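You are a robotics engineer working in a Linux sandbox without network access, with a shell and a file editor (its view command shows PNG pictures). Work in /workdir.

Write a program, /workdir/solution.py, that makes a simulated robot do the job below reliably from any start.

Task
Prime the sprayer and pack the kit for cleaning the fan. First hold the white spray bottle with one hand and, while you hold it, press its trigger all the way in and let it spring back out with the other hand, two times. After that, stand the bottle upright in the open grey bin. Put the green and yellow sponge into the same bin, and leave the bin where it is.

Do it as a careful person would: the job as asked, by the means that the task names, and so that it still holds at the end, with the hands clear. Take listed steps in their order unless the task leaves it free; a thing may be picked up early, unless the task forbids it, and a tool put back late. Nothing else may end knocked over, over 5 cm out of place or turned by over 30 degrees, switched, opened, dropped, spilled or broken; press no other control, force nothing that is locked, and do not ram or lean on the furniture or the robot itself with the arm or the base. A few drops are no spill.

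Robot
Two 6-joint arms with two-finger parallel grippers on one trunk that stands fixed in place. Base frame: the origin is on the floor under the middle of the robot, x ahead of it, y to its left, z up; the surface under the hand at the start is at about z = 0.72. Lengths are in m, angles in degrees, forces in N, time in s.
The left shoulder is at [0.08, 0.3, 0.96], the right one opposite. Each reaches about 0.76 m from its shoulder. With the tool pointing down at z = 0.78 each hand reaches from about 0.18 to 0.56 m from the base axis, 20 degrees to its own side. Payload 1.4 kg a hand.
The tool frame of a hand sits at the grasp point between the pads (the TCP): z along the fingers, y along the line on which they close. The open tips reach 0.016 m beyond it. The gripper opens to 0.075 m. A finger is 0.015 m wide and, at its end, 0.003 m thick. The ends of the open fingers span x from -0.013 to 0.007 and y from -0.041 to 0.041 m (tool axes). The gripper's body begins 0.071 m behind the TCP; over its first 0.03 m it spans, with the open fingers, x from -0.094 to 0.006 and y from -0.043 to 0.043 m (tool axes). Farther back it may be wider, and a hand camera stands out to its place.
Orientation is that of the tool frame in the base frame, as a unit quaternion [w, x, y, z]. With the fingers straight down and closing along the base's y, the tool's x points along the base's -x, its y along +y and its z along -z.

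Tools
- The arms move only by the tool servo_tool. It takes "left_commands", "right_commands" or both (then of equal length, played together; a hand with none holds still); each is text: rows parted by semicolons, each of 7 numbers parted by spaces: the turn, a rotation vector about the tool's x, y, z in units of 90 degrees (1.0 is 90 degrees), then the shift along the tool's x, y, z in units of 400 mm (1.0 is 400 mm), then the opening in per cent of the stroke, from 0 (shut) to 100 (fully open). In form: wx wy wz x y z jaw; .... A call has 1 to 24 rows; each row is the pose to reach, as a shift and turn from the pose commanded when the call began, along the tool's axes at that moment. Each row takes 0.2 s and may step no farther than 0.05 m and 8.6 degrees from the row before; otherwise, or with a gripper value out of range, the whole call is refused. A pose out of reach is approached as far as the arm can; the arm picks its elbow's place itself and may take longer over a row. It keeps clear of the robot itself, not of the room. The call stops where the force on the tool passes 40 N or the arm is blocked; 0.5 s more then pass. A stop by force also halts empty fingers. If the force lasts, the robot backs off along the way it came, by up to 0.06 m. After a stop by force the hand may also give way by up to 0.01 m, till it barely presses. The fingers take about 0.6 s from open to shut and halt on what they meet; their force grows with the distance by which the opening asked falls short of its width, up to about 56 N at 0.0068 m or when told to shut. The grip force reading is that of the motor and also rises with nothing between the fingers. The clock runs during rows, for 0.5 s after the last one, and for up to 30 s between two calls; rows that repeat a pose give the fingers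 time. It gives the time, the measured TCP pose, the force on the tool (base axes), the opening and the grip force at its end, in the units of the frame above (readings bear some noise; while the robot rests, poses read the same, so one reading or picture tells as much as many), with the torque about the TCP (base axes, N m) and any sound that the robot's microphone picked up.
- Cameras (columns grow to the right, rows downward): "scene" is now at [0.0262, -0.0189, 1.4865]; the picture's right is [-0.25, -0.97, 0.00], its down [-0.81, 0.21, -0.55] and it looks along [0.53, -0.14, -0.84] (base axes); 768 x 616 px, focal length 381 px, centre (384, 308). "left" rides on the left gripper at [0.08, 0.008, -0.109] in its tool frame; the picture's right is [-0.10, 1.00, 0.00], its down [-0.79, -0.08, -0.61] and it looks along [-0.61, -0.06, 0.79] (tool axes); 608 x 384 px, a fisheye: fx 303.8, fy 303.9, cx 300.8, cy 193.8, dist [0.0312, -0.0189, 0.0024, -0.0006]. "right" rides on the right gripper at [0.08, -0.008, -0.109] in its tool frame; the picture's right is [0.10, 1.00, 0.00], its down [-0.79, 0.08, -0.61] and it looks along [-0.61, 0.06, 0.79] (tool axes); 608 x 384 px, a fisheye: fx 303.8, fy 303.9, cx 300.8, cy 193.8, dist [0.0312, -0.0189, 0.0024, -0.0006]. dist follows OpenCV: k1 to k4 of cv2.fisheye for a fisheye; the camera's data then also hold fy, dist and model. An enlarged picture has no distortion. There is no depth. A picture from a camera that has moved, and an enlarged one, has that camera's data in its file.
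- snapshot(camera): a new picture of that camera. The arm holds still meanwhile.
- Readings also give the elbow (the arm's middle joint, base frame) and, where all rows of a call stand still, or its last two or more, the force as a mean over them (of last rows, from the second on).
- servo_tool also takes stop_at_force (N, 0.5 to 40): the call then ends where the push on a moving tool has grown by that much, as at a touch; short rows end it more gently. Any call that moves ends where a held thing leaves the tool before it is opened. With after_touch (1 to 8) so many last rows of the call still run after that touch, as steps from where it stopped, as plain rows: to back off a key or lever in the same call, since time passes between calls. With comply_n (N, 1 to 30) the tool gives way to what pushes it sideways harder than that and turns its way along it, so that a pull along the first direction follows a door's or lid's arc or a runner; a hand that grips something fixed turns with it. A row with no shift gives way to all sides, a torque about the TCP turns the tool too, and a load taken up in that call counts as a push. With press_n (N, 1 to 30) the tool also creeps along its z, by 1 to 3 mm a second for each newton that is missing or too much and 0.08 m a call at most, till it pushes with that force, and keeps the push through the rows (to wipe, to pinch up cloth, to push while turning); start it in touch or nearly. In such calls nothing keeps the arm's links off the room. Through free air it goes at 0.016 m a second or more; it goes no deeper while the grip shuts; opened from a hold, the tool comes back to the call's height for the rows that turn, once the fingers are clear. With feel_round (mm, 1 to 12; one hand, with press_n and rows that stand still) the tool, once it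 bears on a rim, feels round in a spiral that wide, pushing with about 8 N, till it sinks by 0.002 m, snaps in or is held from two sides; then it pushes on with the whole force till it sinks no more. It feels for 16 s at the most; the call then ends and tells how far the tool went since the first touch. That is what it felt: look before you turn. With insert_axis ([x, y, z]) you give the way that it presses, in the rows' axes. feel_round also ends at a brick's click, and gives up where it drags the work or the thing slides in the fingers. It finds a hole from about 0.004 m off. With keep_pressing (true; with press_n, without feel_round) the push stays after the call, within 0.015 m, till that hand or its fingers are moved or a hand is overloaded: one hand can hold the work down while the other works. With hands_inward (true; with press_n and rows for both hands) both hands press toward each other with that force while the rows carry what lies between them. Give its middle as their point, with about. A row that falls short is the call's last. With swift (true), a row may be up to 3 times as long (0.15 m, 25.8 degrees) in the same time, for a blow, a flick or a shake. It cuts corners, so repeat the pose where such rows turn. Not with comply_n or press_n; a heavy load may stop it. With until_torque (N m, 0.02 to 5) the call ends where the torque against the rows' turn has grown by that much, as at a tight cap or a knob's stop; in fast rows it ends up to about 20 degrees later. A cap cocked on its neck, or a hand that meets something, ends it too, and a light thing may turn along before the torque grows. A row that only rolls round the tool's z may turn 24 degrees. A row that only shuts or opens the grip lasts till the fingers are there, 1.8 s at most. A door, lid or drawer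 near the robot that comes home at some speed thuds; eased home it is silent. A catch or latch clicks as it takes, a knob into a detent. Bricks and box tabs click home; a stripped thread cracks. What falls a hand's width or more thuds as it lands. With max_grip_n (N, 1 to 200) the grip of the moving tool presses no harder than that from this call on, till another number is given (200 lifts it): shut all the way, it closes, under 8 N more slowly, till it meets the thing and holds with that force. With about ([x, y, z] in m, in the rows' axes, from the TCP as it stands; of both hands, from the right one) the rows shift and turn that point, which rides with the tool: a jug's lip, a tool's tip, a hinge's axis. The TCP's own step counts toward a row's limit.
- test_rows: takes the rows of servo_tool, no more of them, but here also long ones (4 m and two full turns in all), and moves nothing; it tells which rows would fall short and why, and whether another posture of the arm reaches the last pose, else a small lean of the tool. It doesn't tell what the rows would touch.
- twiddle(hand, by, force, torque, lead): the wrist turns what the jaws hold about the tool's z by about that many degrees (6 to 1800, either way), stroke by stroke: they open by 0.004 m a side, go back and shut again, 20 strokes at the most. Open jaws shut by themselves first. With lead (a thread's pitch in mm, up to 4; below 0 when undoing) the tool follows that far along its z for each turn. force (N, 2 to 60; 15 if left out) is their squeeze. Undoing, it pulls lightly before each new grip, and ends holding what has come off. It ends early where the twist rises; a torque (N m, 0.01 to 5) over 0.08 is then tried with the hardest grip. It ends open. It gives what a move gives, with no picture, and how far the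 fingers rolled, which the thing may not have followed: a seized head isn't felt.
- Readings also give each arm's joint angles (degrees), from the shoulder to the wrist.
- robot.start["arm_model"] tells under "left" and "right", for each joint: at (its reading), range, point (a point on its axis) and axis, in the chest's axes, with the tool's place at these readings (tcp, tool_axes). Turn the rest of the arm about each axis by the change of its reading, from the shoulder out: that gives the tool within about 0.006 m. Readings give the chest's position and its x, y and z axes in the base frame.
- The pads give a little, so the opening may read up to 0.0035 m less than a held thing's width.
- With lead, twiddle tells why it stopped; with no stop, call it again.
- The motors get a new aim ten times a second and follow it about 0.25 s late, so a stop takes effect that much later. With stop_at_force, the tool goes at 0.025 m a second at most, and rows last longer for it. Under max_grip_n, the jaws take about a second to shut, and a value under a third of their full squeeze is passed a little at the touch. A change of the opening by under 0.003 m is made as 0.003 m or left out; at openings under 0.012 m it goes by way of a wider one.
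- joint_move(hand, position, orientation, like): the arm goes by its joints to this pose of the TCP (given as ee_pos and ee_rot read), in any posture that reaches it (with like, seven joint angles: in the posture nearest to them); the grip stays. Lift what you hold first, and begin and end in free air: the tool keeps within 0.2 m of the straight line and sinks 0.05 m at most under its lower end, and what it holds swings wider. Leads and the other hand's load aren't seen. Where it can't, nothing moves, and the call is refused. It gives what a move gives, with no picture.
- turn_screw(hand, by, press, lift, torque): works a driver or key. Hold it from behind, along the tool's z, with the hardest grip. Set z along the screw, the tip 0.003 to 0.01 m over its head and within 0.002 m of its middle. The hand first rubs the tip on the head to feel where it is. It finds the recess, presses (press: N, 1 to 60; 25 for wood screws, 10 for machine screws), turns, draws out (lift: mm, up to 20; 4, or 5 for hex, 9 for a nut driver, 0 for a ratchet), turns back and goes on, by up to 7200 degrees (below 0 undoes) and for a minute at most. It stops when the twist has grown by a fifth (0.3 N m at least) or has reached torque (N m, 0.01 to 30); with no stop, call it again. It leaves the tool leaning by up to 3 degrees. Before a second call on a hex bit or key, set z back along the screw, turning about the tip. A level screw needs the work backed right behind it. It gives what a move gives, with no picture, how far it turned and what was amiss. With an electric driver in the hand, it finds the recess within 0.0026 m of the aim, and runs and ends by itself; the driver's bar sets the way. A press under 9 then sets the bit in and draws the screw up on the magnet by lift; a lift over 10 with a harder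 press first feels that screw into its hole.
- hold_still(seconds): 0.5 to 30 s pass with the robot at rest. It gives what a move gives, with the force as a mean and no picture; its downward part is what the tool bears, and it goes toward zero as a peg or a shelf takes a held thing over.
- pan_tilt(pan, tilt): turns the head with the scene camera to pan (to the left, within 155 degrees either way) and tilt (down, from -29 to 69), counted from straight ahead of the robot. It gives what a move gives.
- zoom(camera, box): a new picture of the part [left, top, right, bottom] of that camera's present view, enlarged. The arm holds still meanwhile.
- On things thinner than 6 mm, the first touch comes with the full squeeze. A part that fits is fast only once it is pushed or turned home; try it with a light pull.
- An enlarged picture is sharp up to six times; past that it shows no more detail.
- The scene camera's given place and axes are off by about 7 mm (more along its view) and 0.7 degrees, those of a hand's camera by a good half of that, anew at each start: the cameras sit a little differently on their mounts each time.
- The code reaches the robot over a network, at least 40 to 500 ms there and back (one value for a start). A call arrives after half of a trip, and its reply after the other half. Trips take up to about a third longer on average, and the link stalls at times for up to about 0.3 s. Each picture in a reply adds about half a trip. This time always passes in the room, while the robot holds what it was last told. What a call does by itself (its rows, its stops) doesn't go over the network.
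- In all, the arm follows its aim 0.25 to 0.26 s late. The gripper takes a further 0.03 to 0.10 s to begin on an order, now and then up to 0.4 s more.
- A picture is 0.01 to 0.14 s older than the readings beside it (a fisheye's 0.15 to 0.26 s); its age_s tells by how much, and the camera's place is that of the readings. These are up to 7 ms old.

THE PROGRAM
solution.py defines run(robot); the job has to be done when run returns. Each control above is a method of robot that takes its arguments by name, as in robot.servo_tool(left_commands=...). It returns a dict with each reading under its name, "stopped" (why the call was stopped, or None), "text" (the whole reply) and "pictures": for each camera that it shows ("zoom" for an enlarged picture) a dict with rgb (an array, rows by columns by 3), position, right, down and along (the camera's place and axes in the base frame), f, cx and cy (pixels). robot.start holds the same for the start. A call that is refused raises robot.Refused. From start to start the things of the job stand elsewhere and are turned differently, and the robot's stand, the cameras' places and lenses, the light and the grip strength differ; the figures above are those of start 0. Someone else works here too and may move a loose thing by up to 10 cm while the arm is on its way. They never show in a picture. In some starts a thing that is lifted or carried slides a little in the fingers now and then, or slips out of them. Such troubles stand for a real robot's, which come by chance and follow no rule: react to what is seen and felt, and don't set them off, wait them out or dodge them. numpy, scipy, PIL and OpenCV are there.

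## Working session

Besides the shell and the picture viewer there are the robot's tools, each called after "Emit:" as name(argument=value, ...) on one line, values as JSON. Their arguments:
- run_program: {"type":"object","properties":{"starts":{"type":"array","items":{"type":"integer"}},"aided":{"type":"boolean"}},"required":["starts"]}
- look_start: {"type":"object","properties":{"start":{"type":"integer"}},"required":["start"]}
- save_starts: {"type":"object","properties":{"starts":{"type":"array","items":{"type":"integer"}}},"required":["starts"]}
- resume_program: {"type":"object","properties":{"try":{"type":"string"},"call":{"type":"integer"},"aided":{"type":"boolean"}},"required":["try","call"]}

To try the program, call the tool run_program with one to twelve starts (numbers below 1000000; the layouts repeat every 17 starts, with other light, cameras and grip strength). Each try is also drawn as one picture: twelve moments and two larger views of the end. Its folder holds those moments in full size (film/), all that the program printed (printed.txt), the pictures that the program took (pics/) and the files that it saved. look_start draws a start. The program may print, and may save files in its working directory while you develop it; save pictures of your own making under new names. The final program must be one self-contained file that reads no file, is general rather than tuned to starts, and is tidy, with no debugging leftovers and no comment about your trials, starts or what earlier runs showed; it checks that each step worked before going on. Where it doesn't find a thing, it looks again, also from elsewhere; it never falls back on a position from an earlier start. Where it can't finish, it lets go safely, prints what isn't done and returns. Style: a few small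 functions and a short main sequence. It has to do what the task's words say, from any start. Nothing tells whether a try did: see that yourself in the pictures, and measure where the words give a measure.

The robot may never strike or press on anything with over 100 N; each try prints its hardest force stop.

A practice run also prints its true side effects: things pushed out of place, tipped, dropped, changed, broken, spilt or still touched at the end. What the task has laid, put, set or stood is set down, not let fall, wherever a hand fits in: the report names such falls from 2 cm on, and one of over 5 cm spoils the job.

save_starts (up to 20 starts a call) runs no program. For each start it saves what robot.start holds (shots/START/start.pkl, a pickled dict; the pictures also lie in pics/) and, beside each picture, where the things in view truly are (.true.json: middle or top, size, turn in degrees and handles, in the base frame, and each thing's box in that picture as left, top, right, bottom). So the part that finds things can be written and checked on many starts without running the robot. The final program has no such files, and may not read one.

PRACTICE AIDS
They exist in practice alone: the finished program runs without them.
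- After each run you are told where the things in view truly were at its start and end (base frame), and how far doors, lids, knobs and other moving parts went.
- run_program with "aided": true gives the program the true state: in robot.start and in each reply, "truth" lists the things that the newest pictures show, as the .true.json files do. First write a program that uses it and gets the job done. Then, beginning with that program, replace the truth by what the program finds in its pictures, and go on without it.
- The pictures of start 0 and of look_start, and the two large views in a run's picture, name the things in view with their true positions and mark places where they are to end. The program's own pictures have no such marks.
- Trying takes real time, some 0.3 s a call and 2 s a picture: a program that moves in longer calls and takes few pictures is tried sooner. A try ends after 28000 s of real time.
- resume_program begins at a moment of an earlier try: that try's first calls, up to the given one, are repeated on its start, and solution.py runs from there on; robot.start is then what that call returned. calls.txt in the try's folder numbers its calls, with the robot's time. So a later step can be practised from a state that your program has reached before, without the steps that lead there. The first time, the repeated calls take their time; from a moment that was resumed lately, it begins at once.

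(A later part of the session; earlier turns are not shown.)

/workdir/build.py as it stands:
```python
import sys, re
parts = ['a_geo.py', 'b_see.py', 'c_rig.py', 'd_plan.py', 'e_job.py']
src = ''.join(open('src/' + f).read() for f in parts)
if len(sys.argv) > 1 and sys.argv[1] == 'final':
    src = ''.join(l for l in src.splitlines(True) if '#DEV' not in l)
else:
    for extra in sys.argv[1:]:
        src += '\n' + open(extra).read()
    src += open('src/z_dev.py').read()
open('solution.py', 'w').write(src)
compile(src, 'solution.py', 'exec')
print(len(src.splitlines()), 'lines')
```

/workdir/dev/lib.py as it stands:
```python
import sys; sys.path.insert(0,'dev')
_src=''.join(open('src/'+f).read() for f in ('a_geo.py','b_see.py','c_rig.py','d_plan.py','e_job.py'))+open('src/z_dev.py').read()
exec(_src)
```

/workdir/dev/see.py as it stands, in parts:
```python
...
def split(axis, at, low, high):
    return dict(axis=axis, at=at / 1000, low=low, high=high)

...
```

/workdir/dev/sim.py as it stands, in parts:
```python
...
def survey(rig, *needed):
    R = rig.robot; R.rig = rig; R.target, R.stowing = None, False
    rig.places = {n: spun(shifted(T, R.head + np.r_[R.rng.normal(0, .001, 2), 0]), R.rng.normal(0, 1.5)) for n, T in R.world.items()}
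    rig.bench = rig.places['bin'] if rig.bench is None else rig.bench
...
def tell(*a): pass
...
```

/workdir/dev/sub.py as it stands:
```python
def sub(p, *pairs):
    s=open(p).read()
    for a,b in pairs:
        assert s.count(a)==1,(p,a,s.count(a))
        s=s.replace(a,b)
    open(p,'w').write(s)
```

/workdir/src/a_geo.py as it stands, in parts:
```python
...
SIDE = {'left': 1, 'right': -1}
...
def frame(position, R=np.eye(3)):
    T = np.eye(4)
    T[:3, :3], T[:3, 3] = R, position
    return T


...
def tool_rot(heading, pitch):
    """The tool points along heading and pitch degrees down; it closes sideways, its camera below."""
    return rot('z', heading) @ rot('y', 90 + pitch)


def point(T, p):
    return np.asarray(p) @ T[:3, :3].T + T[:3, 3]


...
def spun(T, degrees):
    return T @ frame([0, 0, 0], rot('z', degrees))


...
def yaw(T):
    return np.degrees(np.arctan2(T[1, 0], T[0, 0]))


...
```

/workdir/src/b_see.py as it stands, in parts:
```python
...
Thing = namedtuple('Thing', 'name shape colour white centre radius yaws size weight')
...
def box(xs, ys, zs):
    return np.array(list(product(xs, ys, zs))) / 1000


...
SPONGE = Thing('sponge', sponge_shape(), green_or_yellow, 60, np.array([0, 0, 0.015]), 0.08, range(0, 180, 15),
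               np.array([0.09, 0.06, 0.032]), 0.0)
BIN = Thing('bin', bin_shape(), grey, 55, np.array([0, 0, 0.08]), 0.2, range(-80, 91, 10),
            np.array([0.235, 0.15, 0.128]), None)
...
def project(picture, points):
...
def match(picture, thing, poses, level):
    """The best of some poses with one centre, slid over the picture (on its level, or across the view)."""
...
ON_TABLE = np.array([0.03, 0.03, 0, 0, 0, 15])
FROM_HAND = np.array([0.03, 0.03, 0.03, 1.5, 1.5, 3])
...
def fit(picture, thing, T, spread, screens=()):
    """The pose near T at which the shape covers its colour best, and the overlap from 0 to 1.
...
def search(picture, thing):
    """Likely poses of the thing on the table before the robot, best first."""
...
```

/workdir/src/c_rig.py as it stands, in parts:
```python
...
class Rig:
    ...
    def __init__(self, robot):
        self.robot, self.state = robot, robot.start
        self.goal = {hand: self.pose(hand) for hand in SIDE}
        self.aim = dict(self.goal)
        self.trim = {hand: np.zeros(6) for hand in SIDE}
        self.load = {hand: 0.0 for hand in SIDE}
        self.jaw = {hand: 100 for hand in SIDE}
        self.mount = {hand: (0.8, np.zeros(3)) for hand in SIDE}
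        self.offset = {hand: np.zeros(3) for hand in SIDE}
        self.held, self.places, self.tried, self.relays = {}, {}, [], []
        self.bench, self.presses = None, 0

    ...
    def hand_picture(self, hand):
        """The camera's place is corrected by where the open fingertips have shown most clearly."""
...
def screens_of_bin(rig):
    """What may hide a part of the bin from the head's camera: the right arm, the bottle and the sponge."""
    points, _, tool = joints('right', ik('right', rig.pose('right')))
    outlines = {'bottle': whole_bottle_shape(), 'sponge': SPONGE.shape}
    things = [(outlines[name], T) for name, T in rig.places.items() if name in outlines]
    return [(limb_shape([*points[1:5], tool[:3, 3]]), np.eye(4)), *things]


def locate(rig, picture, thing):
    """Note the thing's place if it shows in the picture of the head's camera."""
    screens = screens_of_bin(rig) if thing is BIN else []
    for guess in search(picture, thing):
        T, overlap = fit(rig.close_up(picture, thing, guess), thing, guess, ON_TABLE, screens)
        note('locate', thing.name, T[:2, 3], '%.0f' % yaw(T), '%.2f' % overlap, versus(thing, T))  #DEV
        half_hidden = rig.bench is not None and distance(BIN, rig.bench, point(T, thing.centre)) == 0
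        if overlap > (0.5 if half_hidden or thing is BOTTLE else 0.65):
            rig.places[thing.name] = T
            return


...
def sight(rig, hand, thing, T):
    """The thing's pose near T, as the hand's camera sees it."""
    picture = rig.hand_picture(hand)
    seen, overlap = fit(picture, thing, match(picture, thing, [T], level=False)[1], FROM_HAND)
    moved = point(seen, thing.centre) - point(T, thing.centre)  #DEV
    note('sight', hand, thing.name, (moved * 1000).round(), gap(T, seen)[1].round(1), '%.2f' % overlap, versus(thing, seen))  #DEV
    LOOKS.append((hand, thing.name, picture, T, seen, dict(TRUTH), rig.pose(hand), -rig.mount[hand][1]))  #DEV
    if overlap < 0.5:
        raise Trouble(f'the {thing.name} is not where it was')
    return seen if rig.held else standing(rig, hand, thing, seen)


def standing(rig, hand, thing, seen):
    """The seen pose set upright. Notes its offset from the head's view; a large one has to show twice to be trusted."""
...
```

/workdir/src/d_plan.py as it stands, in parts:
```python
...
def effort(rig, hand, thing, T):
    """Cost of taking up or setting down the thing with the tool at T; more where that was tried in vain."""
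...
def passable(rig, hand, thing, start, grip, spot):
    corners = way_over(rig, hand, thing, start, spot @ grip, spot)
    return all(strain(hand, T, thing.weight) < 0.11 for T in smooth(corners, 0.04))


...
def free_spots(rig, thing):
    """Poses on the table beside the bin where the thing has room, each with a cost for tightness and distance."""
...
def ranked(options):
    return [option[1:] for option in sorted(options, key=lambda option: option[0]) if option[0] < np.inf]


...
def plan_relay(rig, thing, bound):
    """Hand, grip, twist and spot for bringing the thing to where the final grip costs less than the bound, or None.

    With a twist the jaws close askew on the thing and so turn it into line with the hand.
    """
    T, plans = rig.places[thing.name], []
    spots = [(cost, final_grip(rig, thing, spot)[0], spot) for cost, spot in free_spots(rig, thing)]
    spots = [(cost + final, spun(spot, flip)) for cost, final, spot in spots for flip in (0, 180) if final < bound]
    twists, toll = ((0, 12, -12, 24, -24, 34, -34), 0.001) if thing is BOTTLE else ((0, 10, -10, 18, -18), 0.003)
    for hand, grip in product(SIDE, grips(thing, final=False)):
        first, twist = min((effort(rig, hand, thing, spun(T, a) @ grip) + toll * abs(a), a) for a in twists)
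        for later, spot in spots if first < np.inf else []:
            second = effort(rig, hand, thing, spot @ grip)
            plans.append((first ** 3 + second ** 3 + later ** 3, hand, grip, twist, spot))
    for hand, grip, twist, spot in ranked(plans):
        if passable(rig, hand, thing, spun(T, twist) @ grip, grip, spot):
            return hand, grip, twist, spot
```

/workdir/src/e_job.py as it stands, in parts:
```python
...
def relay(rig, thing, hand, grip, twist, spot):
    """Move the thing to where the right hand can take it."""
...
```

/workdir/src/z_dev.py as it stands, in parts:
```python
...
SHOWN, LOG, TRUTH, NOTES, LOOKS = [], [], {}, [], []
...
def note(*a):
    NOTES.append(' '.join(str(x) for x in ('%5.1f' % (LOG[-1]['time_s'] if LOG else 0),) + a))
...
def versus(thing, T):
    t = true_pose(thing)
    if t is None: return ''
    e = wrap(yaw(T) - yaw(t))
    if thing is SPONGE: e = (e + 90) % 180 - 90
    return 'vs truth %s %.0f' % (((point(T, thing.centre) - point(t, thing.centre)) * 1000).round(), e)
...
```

```bash
cd /workdir && for s in 14 76 9; do grep -E 'locate sponge|sight|TROUBLE' runs/046_start$s/notes.txt | tail -7 | cut -c1-120; echo; done; grep -h 'locate sponge' runs/04[0-2]*/notes.txt runs/03[56]*/notes.txt | awk '{for(i=1;i<=NF;i++) if($i=="vs") print $(i-1)}' | sort | uniq -c | tr '\n' ';'; ls runs/046_start14/pics | tail -8; ls runs/046_start76/pics | tail -8
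```

```text
262.4 locate sponge [ 0.423 -0.029] -6 0.54 vs truth [ 15.  11. -17.] 7
262.4 TROUBLE the sponge is not to be seen standing on the table
262.4 locate sponge [ 0.424 -0.029] -6 0.54 vs truth [ 16.  11. -17.] 7
262.4 locate sponge [ 0.427 -0.03 ] 4 0.59 vs truth [ 19.  10. -17.] 17
262.4 locate sponge [ 0.419 -0.03 ] -13 0.50 vs truth [ 11.  10. -17.] 0
262.4 locate sponge [ 0.422 -0.029] -5 0.54 vs truth [ 14.  11. -17.] 8
262.4 TROUBLE the sponge is not to be seen standing on the table

124.5 locate sponge [0.434 0.001] 0 0.51 vs truth [ -2.  -5. -17.] 1
124.5 TROUBLE the sponge is not to be seen standing on the table
124.5 locate sponge [0.437 0.003] -0 0.51 vs truth [  1.  -3. -17.] 0
124.5 locate sponge [0.433 0.011] 10 0.51 vs truth [ -3.   5. -17.] 11
124.5 locate sponge [ 0.439 -0.005] 175 0.54 vs truth [  3. -11. -17.] -5
124.5 locate sponge [0.434 0.001] 2 0.51 vs truth [ -2.  -5. -17.] 2
124.5 TROUBLE the sponge is not to be seen standing on the table

 87.0 sight left sponge [-39. -18. -12.] [-2.3 13.1 -5.3] 0.75 vs truth [-34. -31. -29.] -5
 87.0 TROUBLE the sponge may have been moved
 99.7 locate sponge [ 0.423 -0.001] 87 0.80 vs truth [  5. -13. -17.] 2
111.7 sight left sponge [ -8. -42. -55.] [ 0.8  9.3 -0.7] 0.78 vs truth [ -3. -55. -72.] 1
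111.7 TROUBLE the sponge may have been moved
123.2 locate sponge [ 0.423 -0.001] 85 0.80 vs truth [  5. -13. -17.] 0
123.2 locate sponge [ 0.423 -0.001] 87 0.80 vs truth [  5. -13. -17.] 2

      1 0.51;      1 0.59;      1 0.60;      3 0.64;      1 0.65;      2 0.67;      4 0.69;      3 0.72;      4 0.73;      2 0.74;      1 0.76;      2 0.77;      3 0.78;      1 0.79;      1 0.80;      2 0.81;      2 0.85;      2 0.87;      1 0.90;      7 0.94;     11 0.95;     47 0.96;     63 0.97;     55 0.98;206_scene.json
206_scene.png
207_zoom.json
207_zoom.png
209_scene.json
209_scene.png
210_zoom.json
210_zoom.png
139_scene.json
139_scene.png
140_zoom.json
140_zoom.png
142_scene.json
142_scene.png
143_zoom.json
143_zoom.png
```

```bash
cd /workdir && python - <<'EOF'
exec(open('dev/sub.py').read())
sub('src/d_plan.py', ("((0, 10, -10, 18, -18), 0.003)", "((0, 10, -10, 18, -18), 0.005)"))
sub('src/b_see.py',
("BIN = Thing('bin'", "ON_EDGE = SPONGE._replace(shape=[(box((-45, 45), (-16, 16), (0, 62)), 1)], centre=np.array([0, 0, 0.03]))\nBIN = Thing('bin'"))
sub('src/c_rig.py',
("self.held, self.places, self.tried, self.relays = {}, {}, [], []", "self.held, self.places, self.models, self.tried, self.relays = {}, {}, {}, [], []"),
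('''    """Note the thing's place if it shows in the picture of the head's camera."""
    screens = screens_of_bin(rig) if thing is BIN else []
    for guess in search(picture, thing):
        T, overlap = fit(rig.close_up(picture, thing, guess), thing, guess, ON_TABLE, screens)
        note('locate', thing.name, T[:2, 3], '%.0f' % yaw(T), '%.2f' % overlap, versus(thing, T))  #DEV
''','''    """Note the thing's place, and the way it lies, if it shows in the picture of the head's camera."""
    screens = screens_of_bin(rig) if thing is BIN else []
    models = (SPONGE, ON_EDGE) if thing is SPONGE else (thing,)
    for guess in search(picture, thing):
        close = rig.close_up(picture, thing, guess)
        fits = [(*fit(close, model, guess, ON_TABLE, screens), model) for model in models]
        T, overlap, model = max(fits, key=lambda found: found[1])
        note('locate', thing.name, T[:2, 3], '%.0f' % yaw(T), '%.2f' % overlap, versus(thing, T), np.array([f[1] for f in fits]).round(2) if thing is SPONGE else '')  #DEV
'''),
("            rig.places[thing.name] = T\n            return", "            rig.places[thing.name], rig.models[thing.name] = T, model\n            return"),
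('''    picture = rig.hand_picture(hand)
    seen, overlap = fit(picture, thing, match(picture, thing, [T], level=False)[1], FROM_HAND)
''','''    picture, model = rig.hand_picture(hand), rig.models[thing.name]
    seen, overlap = fit(picture, model, match(picture, model, [T], level=False)[1], FROM_HAND)
'''),
("standing(rig, hand, thing, seen)\n\n\ndef standing", "standing(rig, hand, model, seen)\n\n\ndef standing"))
EOF
cat > dev/t36.py <<'EOF'
exec(open('dev/lib.py').read())
import glob, json, os
from PIL import Image
def load(p):
    d = json.load(open(p + '.json')); d['rgb'] = np.array(Image.open(p + '.png').convert('RGB')); return d
class R(Rig):
    def __init__(s, z): s.z, s.bench, s.places, s.models = z, None, {}, {}
    def close_up(s, *a): return s.z
for run_ in sys.argv[1:]:
    names = sorted(os.path.basename(p)[:-4] for p in glob.glob(run_ + '/pics/*.png'))
    ks = [k for k, n in enumerate(names[:-2]) if n.endswith('scene') and names[k + 1].endswith('zoom')]
    out = ''
    for k in (ks[0], *ks[-(4 if '046' in run_ else 1):]):
        pic = load(run_ + '/pics/' + names[k]); g = search(pic, SPONGE)
        if not g: out += ' | none'; continue
        zs = [load(run_ + '/pics/' + n) for n in names[k + 1:k + 4] if n.endswith('zoom')]
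        c = point(g[0], SPONGE.centre)
        z = min(zs, key=lambda z: np.linalg.norm(project(z, c) - np.array(z['rgb'].shape[1::-1]) / 2))
        NOTES.clear(); locate(R(z), pic, SPONGE); out += ' |' + NOTES[0][19:]
    print(run_[5:], out)
EOF
python dev/t36.py runs/046_* runs/044_* runs/045_*
```

```text
046_start13  | [ 0.331 -0.114] 69 0.96  [0.96 0.79] | [ 0.399 -0.112] 28 0.97  [0.97 0.79] | [ 0.4   -0.112] 28 0.97  [0.97 0.79] | [ 0.423 -0.087] 8 0.97  [0.97 0.8 ] | [ 0.395 -0.088] 8 0.97  [0.97 0.8 ]
046_start14  | [ 0.323 -0.069] 105 0.97  [0.97 0.8 ] | [ 0.413 -0.029] -13 0.97  [0.54 0.97] | [ 0.414 -0.028] -13 0.97  [0.54 0.97] | [ 0.417 -0.031] -13 0.97  [0.59 0.97] | [ 0.409 -0.028] -13 0.97  [0.5  0.97]
046_start76  | [0.342 0.03 ] 156 0.96  [0.96 0.79] | [0.424 0.001] -1 0.97  [0.51 0.97] | [0.426 0.002] -1 0.97  [0.51 0.97] | [0.423 0.009] -0 0.93  [0.51 0.93] | [ 0.431 -0.003] 179 0.96  [0.54 0.96]
046_start9  | [0.366 0.006] 29 0.97  [0.97 0.79] | [ 0.414 -0.001] 86 0.95  [0.8  0.95] | [ 0.414 -0.001] 86 0.95  [0.8  0.95] | [ 0.414 -0.001] 86 0.95  [0.8  0.95] | [ 0.414 -0.001] 86 0.95  [0.8  0.95]
044_start86  | [ 0.519 -0.099] 136 0.98  [0.98 0.8 ] | [ 0.508 -0.29 ] 172 0.76  [0.76 0.69]
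044_start87  | [0.321 0.107] 163 0.94  [0.94 0.78] | [ 0.365 -0.151] 1 0.82  [0.82 0.74]
044_start88  | [ 0.475 -0.096] 118 0.98  [0.98 0.81] | [ 0.504 -0.308] 7 0.63  [0.62 0.63]
044_start89  | [0.36  0.057] 66 0.97  [0.97 0.8 ] | [ 0.409 -0.25 ] -5 0.73  [0.73 0.69]
044_start90  | [0.504 0.037] 79 0.98  [0.98 0.84] | [ 0.57  -0.185] -2 0.70  [0.7  0.63]
044_start91  | [0.439 0.098] 92 0.98  [0.98 0.83] | [ 0.386 -0.225] 1 0.76  [0.76 0.71]
044_start92  | [0.537 0.123] 5 0.98  [0.98 0.78] | [ 0.506 -0.134] 0 0.71  [0.71 0.64]
044_start93  | [0.355 0.035] 157 0.95  [0.95 0.79] | [ 0.41  -0.201] -0 0.85  [0.85 0.75]
044_start94  | [0.365 0.018] 28 0.97  [0.97 0.79] | [ 0.395 -0.134] 1 0.76  [0.76 0.68]
044_start95  | [0.492 0.003] 46 0.97  [0.97 0.8 ] | [ 0.509 -0.197] -4 0.72  [0.72 0.65]
044_start96  | [ 0.456 -0.018] 167 0.97  [0.97 0.79] | [ 0.461 -0.251] -0 0.80  [0.8  0.71]
044_start97  | [ 0.429 -0.049] 68 0.98  [0.98 0.81] | [ 0.467 -0.256] -1 0.76  [0.76 0.69]
045_start1003  | [ 0.425 -0.113] 99 0.97  [0.97 0.82] | [ 0.49  -0.328] 175 0.62  [0.57 0.62]
045_start123457  | [ 0.467 -0.114] 118 0.98  [0.98 0.81] | [ 0.499 -0.341] 4 0.66  [0.64 0.66]
045_start20477  | [0.367 0.014] 29 0.96  [0.96 0.79] | [ 0.402 -0.151] 4 0.78  [0.78 0.71]
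045_start250001  | [0.377 0.028] 156 0.98  [0.98 0.79] | [ 0.41 -0.28] -2 0.76  [0.76 0.74]
045_start31415  | [0.377 0.014] 155 0.98  [0.98 0.79] | [ 0.402 -0.303] -5 0.77  [0.77 0.71]
045_start314163  | [ 0.467 -0.111] 120 0.97  [0.97 0.81] | [ 0.505 -0.328] -177 0.65  [0.63 0.65]
045_start480020  | [0.343 0.031] 156 0.96  [0.96 0.79] | [ 0.397 -0.191] 0 0.00  [0. 0.]
045_start58213  | [0.494 0.024] 79 0.97  [0.97 0.84] | [ 0.554 -0.202] -3 0.68  [0.68 0.63]
045_start600613  | [ 0.48 -0.11] 118 0.98  [0.98 0.81] | [ 0.514 -0.324] 179 0.63  [0.6  0.63]
045_start77012  | [0.302 0.098] 163 0.97  [0.97 0.78] | [ 0.346 -0.147] -2 0.85  [0.85 0.73]
045_start777778  | [ 0.464 -0.008] 166 0.97  [0.97 0.79] | [ 0.466 -0.235] -1 0.73  [0.73 0.67]
045_start999331  | [ 0.456 -0.112] 118 0.98  [0.98 0.81] | [ 0.489 -0.335] 5 0.64  [0.63 0.64]
```

```bash
cd /workdir && cat > dev/roll.py <<'EOF'
_next_thing, _CASES = next_thing, [(55, 18), (85, -18), (65, 25), (75, -25), (55, -25), (85, 25), (65, -28), (75, 28), (55, 28), (65, 28), (85, -28)]
def next_thing(rig):
    while _CASES:
        pitch, twist = _CASES.pop(0)
        survey(rig, SPONGE); rig.tried.clear()
        if rig.models['sponge'] is ON_EDGE:
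            _CASES.clear(); note('ROLLED'); break
        T = rig.places['sponge']
        opts = [(effort(rig, h, SPONGE, spun(T, twist) @ g), h, g) for h in SIDE for e in (0, 180) for g in [frame([0, 0, .023], tool_rot(e, pitch))]]
        c, h, g = min(opts, key=lambda o: o[0])
        if c == np.inf: continue
        rng = np.random.default_rng(int(1e4 * T[0, 3]))
        spots = [(cost + effort(rig, h, SPONGE, spun(s, f) @ g) + 0.05 * np.linalg.norm((s - T)[:2, 3]) + 0.01 * rng.random(), spun(s, f)) for cost, s in free_spots(rig, SPONGE) for f in (0, 180)]
        spot = next(s for s, in ranked(spots) if passable(rig, h, SPONGE, spun(T, twist) @ g, g, s))
        note('CASE', pitch, twist, h); tell(rig, h, SPONGE)
        relay(rig, SPONGE, h, g, twist, spot); rig.relays.clear()
    return _next_thing(rig)
EOF
python build.py dev/roll.py
```

```text
1160 lines
```

Emit:
run_program(starts=[9,76,14,3,7,16], aided=true)

```text
start 9: the program ran to its end; ended at 633 s after 365 calls; force stops 0; side effects: none; picture: runs/047_start9/film.png
truly, at the start (base frame, m): spray bottle middle [0.382, 0.317, 0.855], turned -71.0 degrees; spray bottle trigger middle [0.37, 0.352, 0.945], turned to -0.0 degrees (shut 0.0, open 20.0); parts bin middle [0.449, -0.14, 0.784], turned -90.0 degrees; sponge middle [0.37, 0.018, 0.736]; pivot nut middle [0.65, 0.221, 0.723], turned -70.0 degrees; pivot bolt middle [0.633, 0.189, 0.725], turned -93.0 degrees; speed knob middle [0.626, 0.15, 0.737], turned -50.0 degrees; front guard middle [0.843, 0.229, 0.93], turned 18.0 degrees; fan rotor middle [0.865, 0.228, 0.899], turned to 0.0 degrees (shut 0.0, open 360.0); cross-head screwdriver middle [0.775, -0.044, 0.733], turned 93.0 degrees
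truly, at the end (base frame, m): spray bottle middle [0.48, -0.151, 0.861], turned 3.0 degrees; spray bottle trigger middle [0.443, -0.156, 0.952], turned to -0.0 degrees (shut 0.0, open 20.0); parts bin middle [0.449, -0.14, 0.785], turned -89.0 degrees; sponge middle [0.384, -0.142, 0.746]
truly, parts that move: spray bottle trigger turns from 0 (shut) to 20 (open) degrees: -0 at the start, -0 to 20 on the way, -0 at the end; fan rotor turns from 0 (shut) to 360 (open) degrees: 0 at the start, 0 to 0 on the way, 0 at the end
Done: the sprayer is primed and stands in the bin with the sponge.

start 76: the program ran to its end; ended at 765 s after 431 calls; force stops 0; side effects: none; picture: runs/047_start76/film.png
truly, at the start (base frame, m): spray bottle middle [0.511, 0.343, 0.855], turned 68.0 degrees; spray bottle trigger middle [0.497, 0.309, 0.945], turned to -0.0 degrees (shut 0.0, open 20.0); parts bin middle [0.449, -0.19, 0.784], turned -90.0 degrees; sponge middle [0.352, 0.034, 0.736]; swing cord toggle middle [0.711, -0.15, 0.725], turned -98.0 degrees; pivot bolt middle [0.633, 0.139, 0.725], turned -93.0 degrees; pivot nut middle [0.65, 0.171, 0.723], turned -70.0 degrees; speed knob middle [0.626, 0.1, 0.737], turned -50.0 degrees; cross-head screwdriver middle [0.775, -0.094, 0.733], turned 93.0 degrees; mains cord middle [0.75, -0.129, 0.732]
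truly, at the end (base frame, m): spray bottle middle [0.502, -0.183, 0.865], turned -180.0 degrees; spray bottle trigger middle [0.532, -0.19, 0.957], turned to -0.0 degrees (shut 0.0, open 20.0); parts bin middle [0.451, -0.19, 0.785], turned -89.0 degrees; sponge middle [0.394, -0.194, 0.743]
truly, parts that move: spray bottle trigger turns from 0 (shut) to 20 (open) degrees: -0 at the start, -0 to 20 on the way, -0 at the end; fan rotor turns from 0 (shut) to 360 (open) degrees: 0 at the start, 0 to 0 on the way, 0 at the end
Done: the sprayer is primed and stands in the bin with the sponge.

start 14: the program ran to its end; ended at 609 s after 380 calls; force stops 0; side effects: none; picture: runs/047_start14/film.png
truly, at the start (base frame, m): spray bottle middle [0.464, 0.108, 0.855], turned 46.0 degrees; spray bottle trigger middle [0.439, 0.082, 0.945], turned to -0.0 degrees (shut 0.0, open 20.0); parts bin middle [0.449, -0.24, 0.784], turned -90.0 degrees; sponge middle [0.318, -0.081, 0.736]; pivot nut middle [0.65, 0.121, 0.723], turned -70.0 degrees; pivot bolt middle [0.633, 0.089, 0.725], turned -93.0 degrees; swing cord toggle middle [0.711, -0.2, 0.725], turned -98.0 degrees; speed knob middle [0.626, 0.05, 0.737], turned -50.0 degrees; cross-head screwdriver middle [0.775, -0.144, 0.733], turned 93.0 degrees; mains cord middle [0.75, -0.179, 0.732]
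truly, at the end (base frame, m): spray bottle middle [0.491, -0.247, 0.862], turned 1.0 degrees; spray bottle trigger middle [0.453, -0.252, 0.952], turned to -0.0 degrees (shut 0.0, open 20.0); parts bin middle [0.451, -0.241, 0.785], turned -89.0 degrees; sponge middle [0.392, -0.241, 0.743]
truly, parts that move: spray bottle trigger turns from 0 (shut) to 20 (open) degrees: -0 at the start, -0 to 20 on the way, -0 at the end; fan rotor turns from 0 (shut) to 360 (open) degrees: 0 at the start, 0 to 0 on the way, 0 at the end; clamp screw turns from 0 (shut) to 1440 (open) degrees: 720 at the start, 720 to 720 on the way, 720 at the end
Done: the sprayer is primed and stands in the bin with the sponge.

start 3: the program ran to its end; ended at 444 s after 318 calls; force stops 0; side effects: none; picture: runs/047_start3/film.png
truly, at the start (base frame, m): spray bottle middle [0.57, 0.006, 0.855], turned -83.0 degrees; spray bottle trigger middle [0.565, 0.043, 0.945], turned to -0.0 degrees (shut 0.0, open 20.0); parts bin middle [0.549, -0.34, 0.784], turned -90.0 degrees; sponge middle [0.471, -0.113, 0.736]; speed knob middle [0.726, -0.05, 0.737], turned -50.0 degrees
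truly, at the end (base frame, m): spray bottle middle [0.592, -0.333, 0.862], turned 180.0 degrees; spray bottle trigger middle [0.625, -0.329, 0.953], turned to -0.0 degrees (shut 0.0, open 20.0); parts bin middle [0.549, -0.339, 0.783], turned -90.0 degrees; sponge middle [0.497, -0.21, 0.736]
truly, parts that move: spray bottle trigger turns from 0 (shut) to 20 (open) degrees: -0 at the start, -0 to 20 on the way, -0 at the end; fan rotor turns from 0 (shut) to 360 (open) degrees: 0 at the start, 0 to 0 on the way, 0 at the end; light switch rocker turns from -7 (shut) to 7 (open) degrees: 7 at the start, 7 to 7 on the way, 7 at the end
Not done: the sponge is not seen in the bin (last trouble: no hand can take the sponge where it is).

start 7: the program ran to its end; ended at 564 s after 362 calls; force stops 0; side effects: none; picture: runs/047_start7/film.png
truly, at the start (base frame, m): spray bottle middle [0.547, 0.263, 0.855], turned 46.0 degrees; spray bottle trigger middle [0.522, 0.237, 0.945], turned to -0.0 degrees (shut 0.0, open 20.0); parts bin middle [0.549, -0.14, 0.784], turned -90.0 degrees; sponge middle [0.545, 0.121, 0.736]; pivot bolt middle [0.733, 0.189, 0.725], turned -93.0 degrees; speed knob middle [0.726, 0.15, 0.737], turned -50.0 degrees
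truly, at the end (base frame, m): spray bottle middle [0.585, -0.162, 0.859], turned 4.0 degrees; spray bottle trigger middle [0.548, -0.165, 0.95], turned to -0.0 degrees (shut 0.0, open 20.0); parts bin middle [0.549, -0.142, 0.783], turned -89.0 degrees; sponge middle [0.494, -0.13, 0.741]
truly, parts that move: spray bottle trigger turns from 0 (shut) to 20 (open) degrees: -0 at the start, -0 to 20 on the way, -0 at the end; fan rotor turns from 0 (shut) to 360 (open) degrees: 0 at the start, 0 to 0 on the way, 0 at the end
Done: the sprayer is primed and stands in the bin with the sponge.

start 16: the program ran to its end; ended at 696 s after 382 calls; force stops 1, the hardest at 40 N; side effects: none; picture: runs/047_start16/film.png
truly, at the start (base frame, m): spray bottle middle [0.534, 0.121, 0.855], turned -134.0 degrees; spray bottle trigger middle [0.559, 0.147, 0.945], turned to -0.0 degrees (shut 0.0, open 20.0); parts bin middle [0.449, -0.29, 0.784], turned -90.0 degrees; sponge middle [0.375, 0.022, 0.736]; cross-head screwdriver middle [0.775, -0.194, 0.733], turned 93.0 degrees; pivot nut middle [0.65, 0.071, 0.723], turned -70.0 degrees; pivot bolt middle [0.633, 0.039, 0.725], turned -93.0 degrees; mains cord middle [0.75, -0.229, 0.732]; speed knob middle [0.626, 0.0, 0.737], turned -50.0 degrees
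truly, at the end (base frame, m): spray bottle middle [0.487, -0.284, 0.862], turned -7.0 degrees; spray bottle trigger middle [0.451, -0.284, 0.952], turned to -0.0 degrees (shut 0.0, open 20.0); parts bin middle [0.45, -0.291, 0.785], turned -89.0 degrees; sponge middle [0.39, -0.293, 0.743]
truly, parts that move: spray bottle trigger turns from 0 (shut) to 20 (open) degrees: -0 at the start, -0 to 20 on the way, -0 at the end; fan rotor turns from 0 (shut) to 360 (open) degrees: 0 at the start, 0 to 0 on the way, 0 at the end; clamp screw turns from 0 (shut) to 1440 (open) degrees: 720 at the start, 720 to 720 on the way, 720 at the end
Done: the sprayer is primed and stands in the bin with the sponge.
```

```bash
cd /workdir && cat > dev/t35.py <<'EOF'
import sys,re
for d in sys.argv[1:]:
    print('==',d); out=''
    N=open(d+'/notes.txt').read().splitlines()
    for i,l in enumerate(N):
        w=l.split()
        if w[1] in('CASE','skip','TROUBLE','CLINGS','ROLLED','STOP') or 'final grip sponge' in l:
            if w[1] in('CASE','skip','ROLLED','final'):
                if out: print(out[:230])
                out=''
            out+=' '.join(w[0 if w[1] in ('STOP','final') else 1:])[:60]+' :'
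        if w[1]=='truth' and w[2]=='sponge':
            p=N[i-1].split()[1]; z=re.search(r'([\d.]+)\] (\S+) tilt',l); 
            wd=re.search(r' w (\S+)',N[i-1])
            if p in ('shut','down','risen','open'): out+=' %s z%s y%s%s'%(p[:4],z[1][2:],re.search(r'yaw (\S+)',l)[1],' w'+wd[1][2:] if p=='shut' else '')
    print(out[:230])
EOF
python dev/t35.py runs/047_* | uniq -f1 | cut -c1-200
```

```text
== runs/047_start14
CASE 55 18 left : shut z738 y114 w0589 down z738 y170 rise z736 y-170 open z736 y-170
CASE 85 -18 right : shut z74 y-175 w0557 down z741 y-154 rise z736 y-176 open z736 y-176
CASE 65 25 right : shut z74 y-168 w0592 down z739 y146 rise z736 y158 open z736 y158
CASE 75 -25 right : shut z736 y157 w0582178.4 STOP right stopped in row 7 (right hand): the held thi :TROUBLE stopped in row 7 (right hand): the held thing left t : down z737 y157 rise z736 y156 open 
CASE 55 -25 left : shut z736 y142 w0589 down z736 y173 rise z736 y176 open z736 y176
CASE 85 25 right : shut z736 y180 w0595 down z737 y-179 rise z736 y-175 open z736 y-175
CASE 65 -28 left : shut z738 y180 w0592TROUBLE the left hand has no good hold of the sponge :
CASE 85 -28 right : shut z735 y-134 w056364.4 STOP right stopped in row 6 (right hand): the held thi :TROUBLE stopped in row 6 (right hand): the held thing left t :
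493.1 final grip sponge inf pitch 53 : shut z736 y-132 w0582 down z736 y-138 rise z736 y-138 open z736 y-138
555.9 final grip sponge 0.000 pitch 53 : shut z736 y-138 w0582 down z741 y180 rise z743 y180 open z743 y180
== runs/047_start16
CASE 85 -18 right : shut z736 y146 w058 down z736 y-160 rise z736 y-159 open z736 y-159
CASE 65 25 right : shut z738 y-151 w060997.6 STOP right stopped in row 7 (right hand): the held thin :TROUBLE stopped in row 7 (right hand): the held thing left t : down z738 y-131 rise z736 y-131 ope
CASE 75 -25 left : shut z736 y-134 w0579154.4 STOP left stopped in row 6 (left hand): the force on t :TROUBLE stopped in row 6 (left hand): the force on the tool  : down z735 y-139 rise z736 y-139 ope
CASE 85 25 right : shut z736 y-136 w0595213.4 STOP right stopped in row 7 (right hand): the held thi :TROUBLE stopped in row 7 (right hand): the held thing left t :
CASE 75 28 left : shut z736 y-136 w0611256.4 STOP left stopped in row 6 (left hand): the held thing :TROUBLE stopped in row 6 (left hand): the held thing left th : down z736 y-133 rise z736 y-117 open
CASE 55 28 left : shut z736 y-101 w0583 down z736 y-100 rise z736 y-102 open z736 y-102
CASE 65 28 right : shut z736 y-99 w0597373.2 STOP right stopped in row 7 (right hand): the held thi :TROUBLE stopped in row 7 (right hand): the held thing left t : down z736 y-98 rise z736 y-101 open 
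CASE 85 -28 right : shut z735 y-102 w0586432.7 STOP right stopped in row 6 (right hand): the held thi :TROUBLE stopped in row 6 (right hand): the held thing left t : down z736 y-99 rise z736 y-101 ope
632.2 final grip sponge 0.002 pitch 53 : shut z736 y-98 w0582 down z745 y179 rise z743 y-178 open z743 y-178
== runs/047_start3
CASE 55 18 left : shut z744 y122 w0546 down z745 y153 rise z736 y150 open z736 y150
CASE 85 -18 right : shut z743 y143 w0592 down z745 y-137 rise z736 y-138 open z736 y-138
CASE 75 -25 right : shut z736 y-140 w058129.3 STOP right stopped in row 6 (right hand): the held thi :TROUBLE stopped in row 6 (right hand): the held thing left t :
CASE 55 -25 right : shut z739 y-145 w0571159.8 STOP right stopped in row 7 (right hand): the held thi :TROUBLE stopped in row 7 (right hand): the held thing left t : down z737 y-144 rise z736 y-151 op
CASE 65 -28 right : shut z736 y-154 w0593210.4 STOP right stopped in row 6 (right hand): the held thi :TROUBLE stopped in row 6 (right hand): the held thing left t : down z736 y-155 rise z736 y-152 op
387.3 final grip sponge inf pitch 53 :TROUBLE no hand can take the sponge where it is :
== runs/047_start7
CASE 55 18 left : shut z738 y-165 w058 down z737 y156 rise z736 y155 open z736 y155
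CASE 65 25 left : shut z739 y161 w061987.1 STOP left stopped in row 7 (left hand): the held thing  :TROUBLE stopped in row 7 (left hand): the held thing left th : down z736 y170 rise z736 y176 open z7
CASE 75 -25 left : shut z736 y174 w0592 down z736 y-174 rise z736 y-179 open z736 y-179
CASE 55 -25 left : shut z737 y172 w0567 down z736 y-163 rise z736 y-165 open z736 y-165
CASE 65 -28 left : shut z736 y-170 w0567241.8 STOP left stopped in row 8 (left hand): the held thing :TROUBLE stopped in row 8 (left hand): the held thing left th : down z736 y-168 rise z736 y-165 ope
454.9 final grip sponge 0.023 pitch 53 : shut z736 y-164 w058 down z738 y-164 rise z736 y-164 open z736 y-164
506.2 final grip sponge 0.000 pitch 53 : shut z737 y-164 w0582 down z743 y-179 rise z741 y179 open z741 y164
== runs/047_start76
CASE 85 -18 left : shut z743 y151 w058 down z744 y177 rise z736 y174 open z736 y174
CASE 65 25 left : shut z736 y177 w055888.5 STOP left stopped in row 8 (left hand): the held thing  :TROUBLE stopped in row 8 (left hand): the held thing left th :
CASE 75 -25 left : shut z739 y173 w0598TROUBLE the left hand has no good hold of the sponge :
CASE 55 -25 left : shut z736 y-98 w0597 down z736 y93 rise z736 y93 open z736 y93
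CASE 85 25 left : shut z736 y97 w0578214.6 STOP left stopped in row 7 (left hand): the held thing :TROUBLE stopped in row 7 (left hand): the held thing left th : down z736 y96 rise z736 y98 open z736 
CASE 65 -28 left : shut z739 y97 w0626 down z739 y96 rise z736 y92 open z736 y92
CASE 75 28 left : shut z736 y98 w0598322.3 STOP left stopped in row 8 (left hand): the held thing :TROUBLE stopped in row 8 (left hand): the held thing left th : down z736 y95 rise z736 y-95 open z736
CASE 55 28 left : shut z736 y101 w0593 down z736 y-101 rise z736 y-105 open z736 y-105
CASE 65 28 left : shut z737 y-96 w0593430.8 STOP left stopped in row 8 (left hand): the held thing :TROUBLE stopped in row 8 (left hand): the held thing left th : down z736 y-104 rise z736 y-96 open z
CASE 85 -28 left : shut z735 y-98 w0588487.3 STOP left stopped in row 6 (left hand): the held thing :TROUBLE stopped in row 6 (left hand): the held thing left th : down z736 y-101 rise z736 y89 open z
643.9 final grip sponge inf pitch 53 : shut z736 y89 w0583 down z737 y-134 rise z736 y-133 open z736 y-133
709.0 final grip sponge 0.003 pitch 53 : shut z736 y-133 w0578 down z74 y179 rise z743 y179 open z743 y179
== runs/047_start9
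CASE 55 18 left : shut z753 y-132 w0276 down z753 y-118 rise z753 y-115 open z736 y-119
CASE 85 -18 left : shut z736 y-128 w0581 down z736 y-156 rise z736 y-153 open z736 y-153
CASE 65 25 right :TROUBLE the sponge may have been moved :
CASE 75 -25 right : shut z737 y-154 w0514169.8 STOP right stopped in row 7 (right hand): the held thi :TROUBLE stopped in row 7 (right hand): the held thing left t : down z736 y-157 rise z736 y-156 op
CASE 85 25 left : shut z736 y-153 w0598227.9 STOP left stopped in row 8 (left hand): the held thing :TROUBLE stopped in row 8 (left hand): the held thing left th :
CASE 75 28 right : shut z735 y-152 w0549264.8 STOP right stopped in row 7 (right hand): the held thi :TROUBLE stopped in row 7 (right hand): the held thing left t : down z736 y-151 rise z736 y-156 ope
CASE 55 28 left : shut z741 y-150 w0595 down z74 y-143 rise z753 y-133 open z753 y-133
ROLLED :TROUBLE the right arm cannot go that way :
516.5 final grip sponge 0.027 pitch 53 : shut z736 y-134 w0584 down z737 y-149 rise z736 y-150 open z736 y-150
575.4 final grip sponge 0.001 pitch 53 : shut z736 y-147 w0542 down z744 y-177 rise z746 y-177 open z746 y-177
```

```bash
cd /workdir && ls && ls src dev tmp | head -120 && python build.py final && wc -l solution.py && diff tmp/final_044.py solution.py; grep -nE 'note\(|show\(|tell\(|DEV|truth|SHOWN|LOOKS|pickle|record\(' solution.py; awk 'length>120' solution.py
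```

```text
build.py
dev
pics
runs
shots
solution.py
src
start0
tmp
dev:
base.py
bins.py
brief.py
data.py
ex1.py
ex2.py
ex3.py
ex4.py
ex5.py
ex6.py
ex7.py
exh.py
geo.py
kin.py
layouts.py
lib.py
log.py
mkprobe.py
mont.py
primed.py
probe.py
probe2.py
r1.py
rig.py
roll.py
see.py
sim.py
stale.py
sub.py
t1.py
t10.py
t11.py
t12.py
t13.py
t14.py
t15.py
t16.py
t17.py
t18.py
t19.py
t2.py
t20.py
t21.py
t22.py
t23.py
t24.py
t25.py
t26.py
t27.py
t28.py
t29.py
t3.py
t30.py
t31.py
t32.py
t33.py
t34.py
t35.py
t36.py
t4.py
t5.py
t6.py
t7.py
t8.py
t9.py
twist.py
vis.py

src:
a_geo.py
b_see.py
c_rig.py
d_plan.py
e_job.py
z_dev.py

tmp:
a.png
a.txt
aim.py
b.txt
bincheck.png
bins.pkl
final_033.py
final_044.py
grips.pkl
m.png
m0.png
m1.png
m2.png
m3.png
p0.txt
p1.txt
sim_a.txt
sim_b.txt
1054 lines
1054 solution.py
302a303
> ON_EDGE = SPONGE._replace(shape=[(box((-45, 45), (-16, 16), (0, 62)), 1)], centre=np.array([0, 0, 0.03]))
461c462
<         self.held, self.places, self.tried, self.relays = {}, {}, [], []
---
>         self.held, self.places, self.models, self.tried, self.relays = {}, {}, {}, [], []
580c581
<     """Note the thing's place if it shows in the picture of the head's camera."""
---
>     """Note the thing's place, and the way it lies, if it shows in the picture of the head's camera."""
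581a583
>     models = (SPONGE, ON_EDGE) if thing is SPONGE else (thing,)
583c585,587
<         T, overlap = fit(rig.close_up(picture, thing, guess), thing, guess, ON_TABLE, screens)
---
>         close = rig.close_up(picture, thing, guess)
>         fits = [(*fit(close, model, guess, ON_TABLE, screens), model) for model in models]
>         T, overlap, model = max(fits, key=lambda found: found[1])
586c590
<             rig.places[thing.name] = T
---
>             rig.places[thing.name], rig.models[thing.name] = T, model
615,616c619,620
<     picture = rig.hand_picture(hand)
<     seen, overlap = fit(picture, thing, match(picture, thing, [T], level=False)[1], FROM_HAND)
---
>     picture, model = rig.hand_picture(hand), rig.models[thing.name]
>     seen, overlap = fit(picture, model, match(picture, model, [T], level=False)[1], FROM_HAND)
619c623
<     return seen if rig.held else standing(rig, hand, thing, seen)
---
>     return seen if rig.held else standing(rig, hand, model, seen)
690c694
<         height, pitches = 0.023, (53, 58) if final else (55, 65, 75, 85)
---
>         height, pitches = 0.023, (53, 58) if final else (55, 65, 75, 85, 95)
804c808
<     With a twist the jaws close askew on the bottle's head and so turn it into line with the hand.
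---
>     With a twist the jaws close askew on the thing and so turn it into line with the hand.
809c813
<     twists = (0, 12, -12, 24, -24, 34, -34) if thing is BOTTLE else (0,)
---
>     twists, toll = ((0, 12, -12, 24, -24, 34, -34), 0.001) if thing is BOTTLE else ((0, 10, -10, 18, -18), 0.005)
811c815
<         first, twist = min((effort(rig, hand, thing, spun(T, a) @ grip) + abs(a) / 1000, a) for a in twists)
---
>         first, twist = min((effort(rig, hand, thing, spun(T, a) @ grip) + toll * abs(a), a) for a in twists)
```

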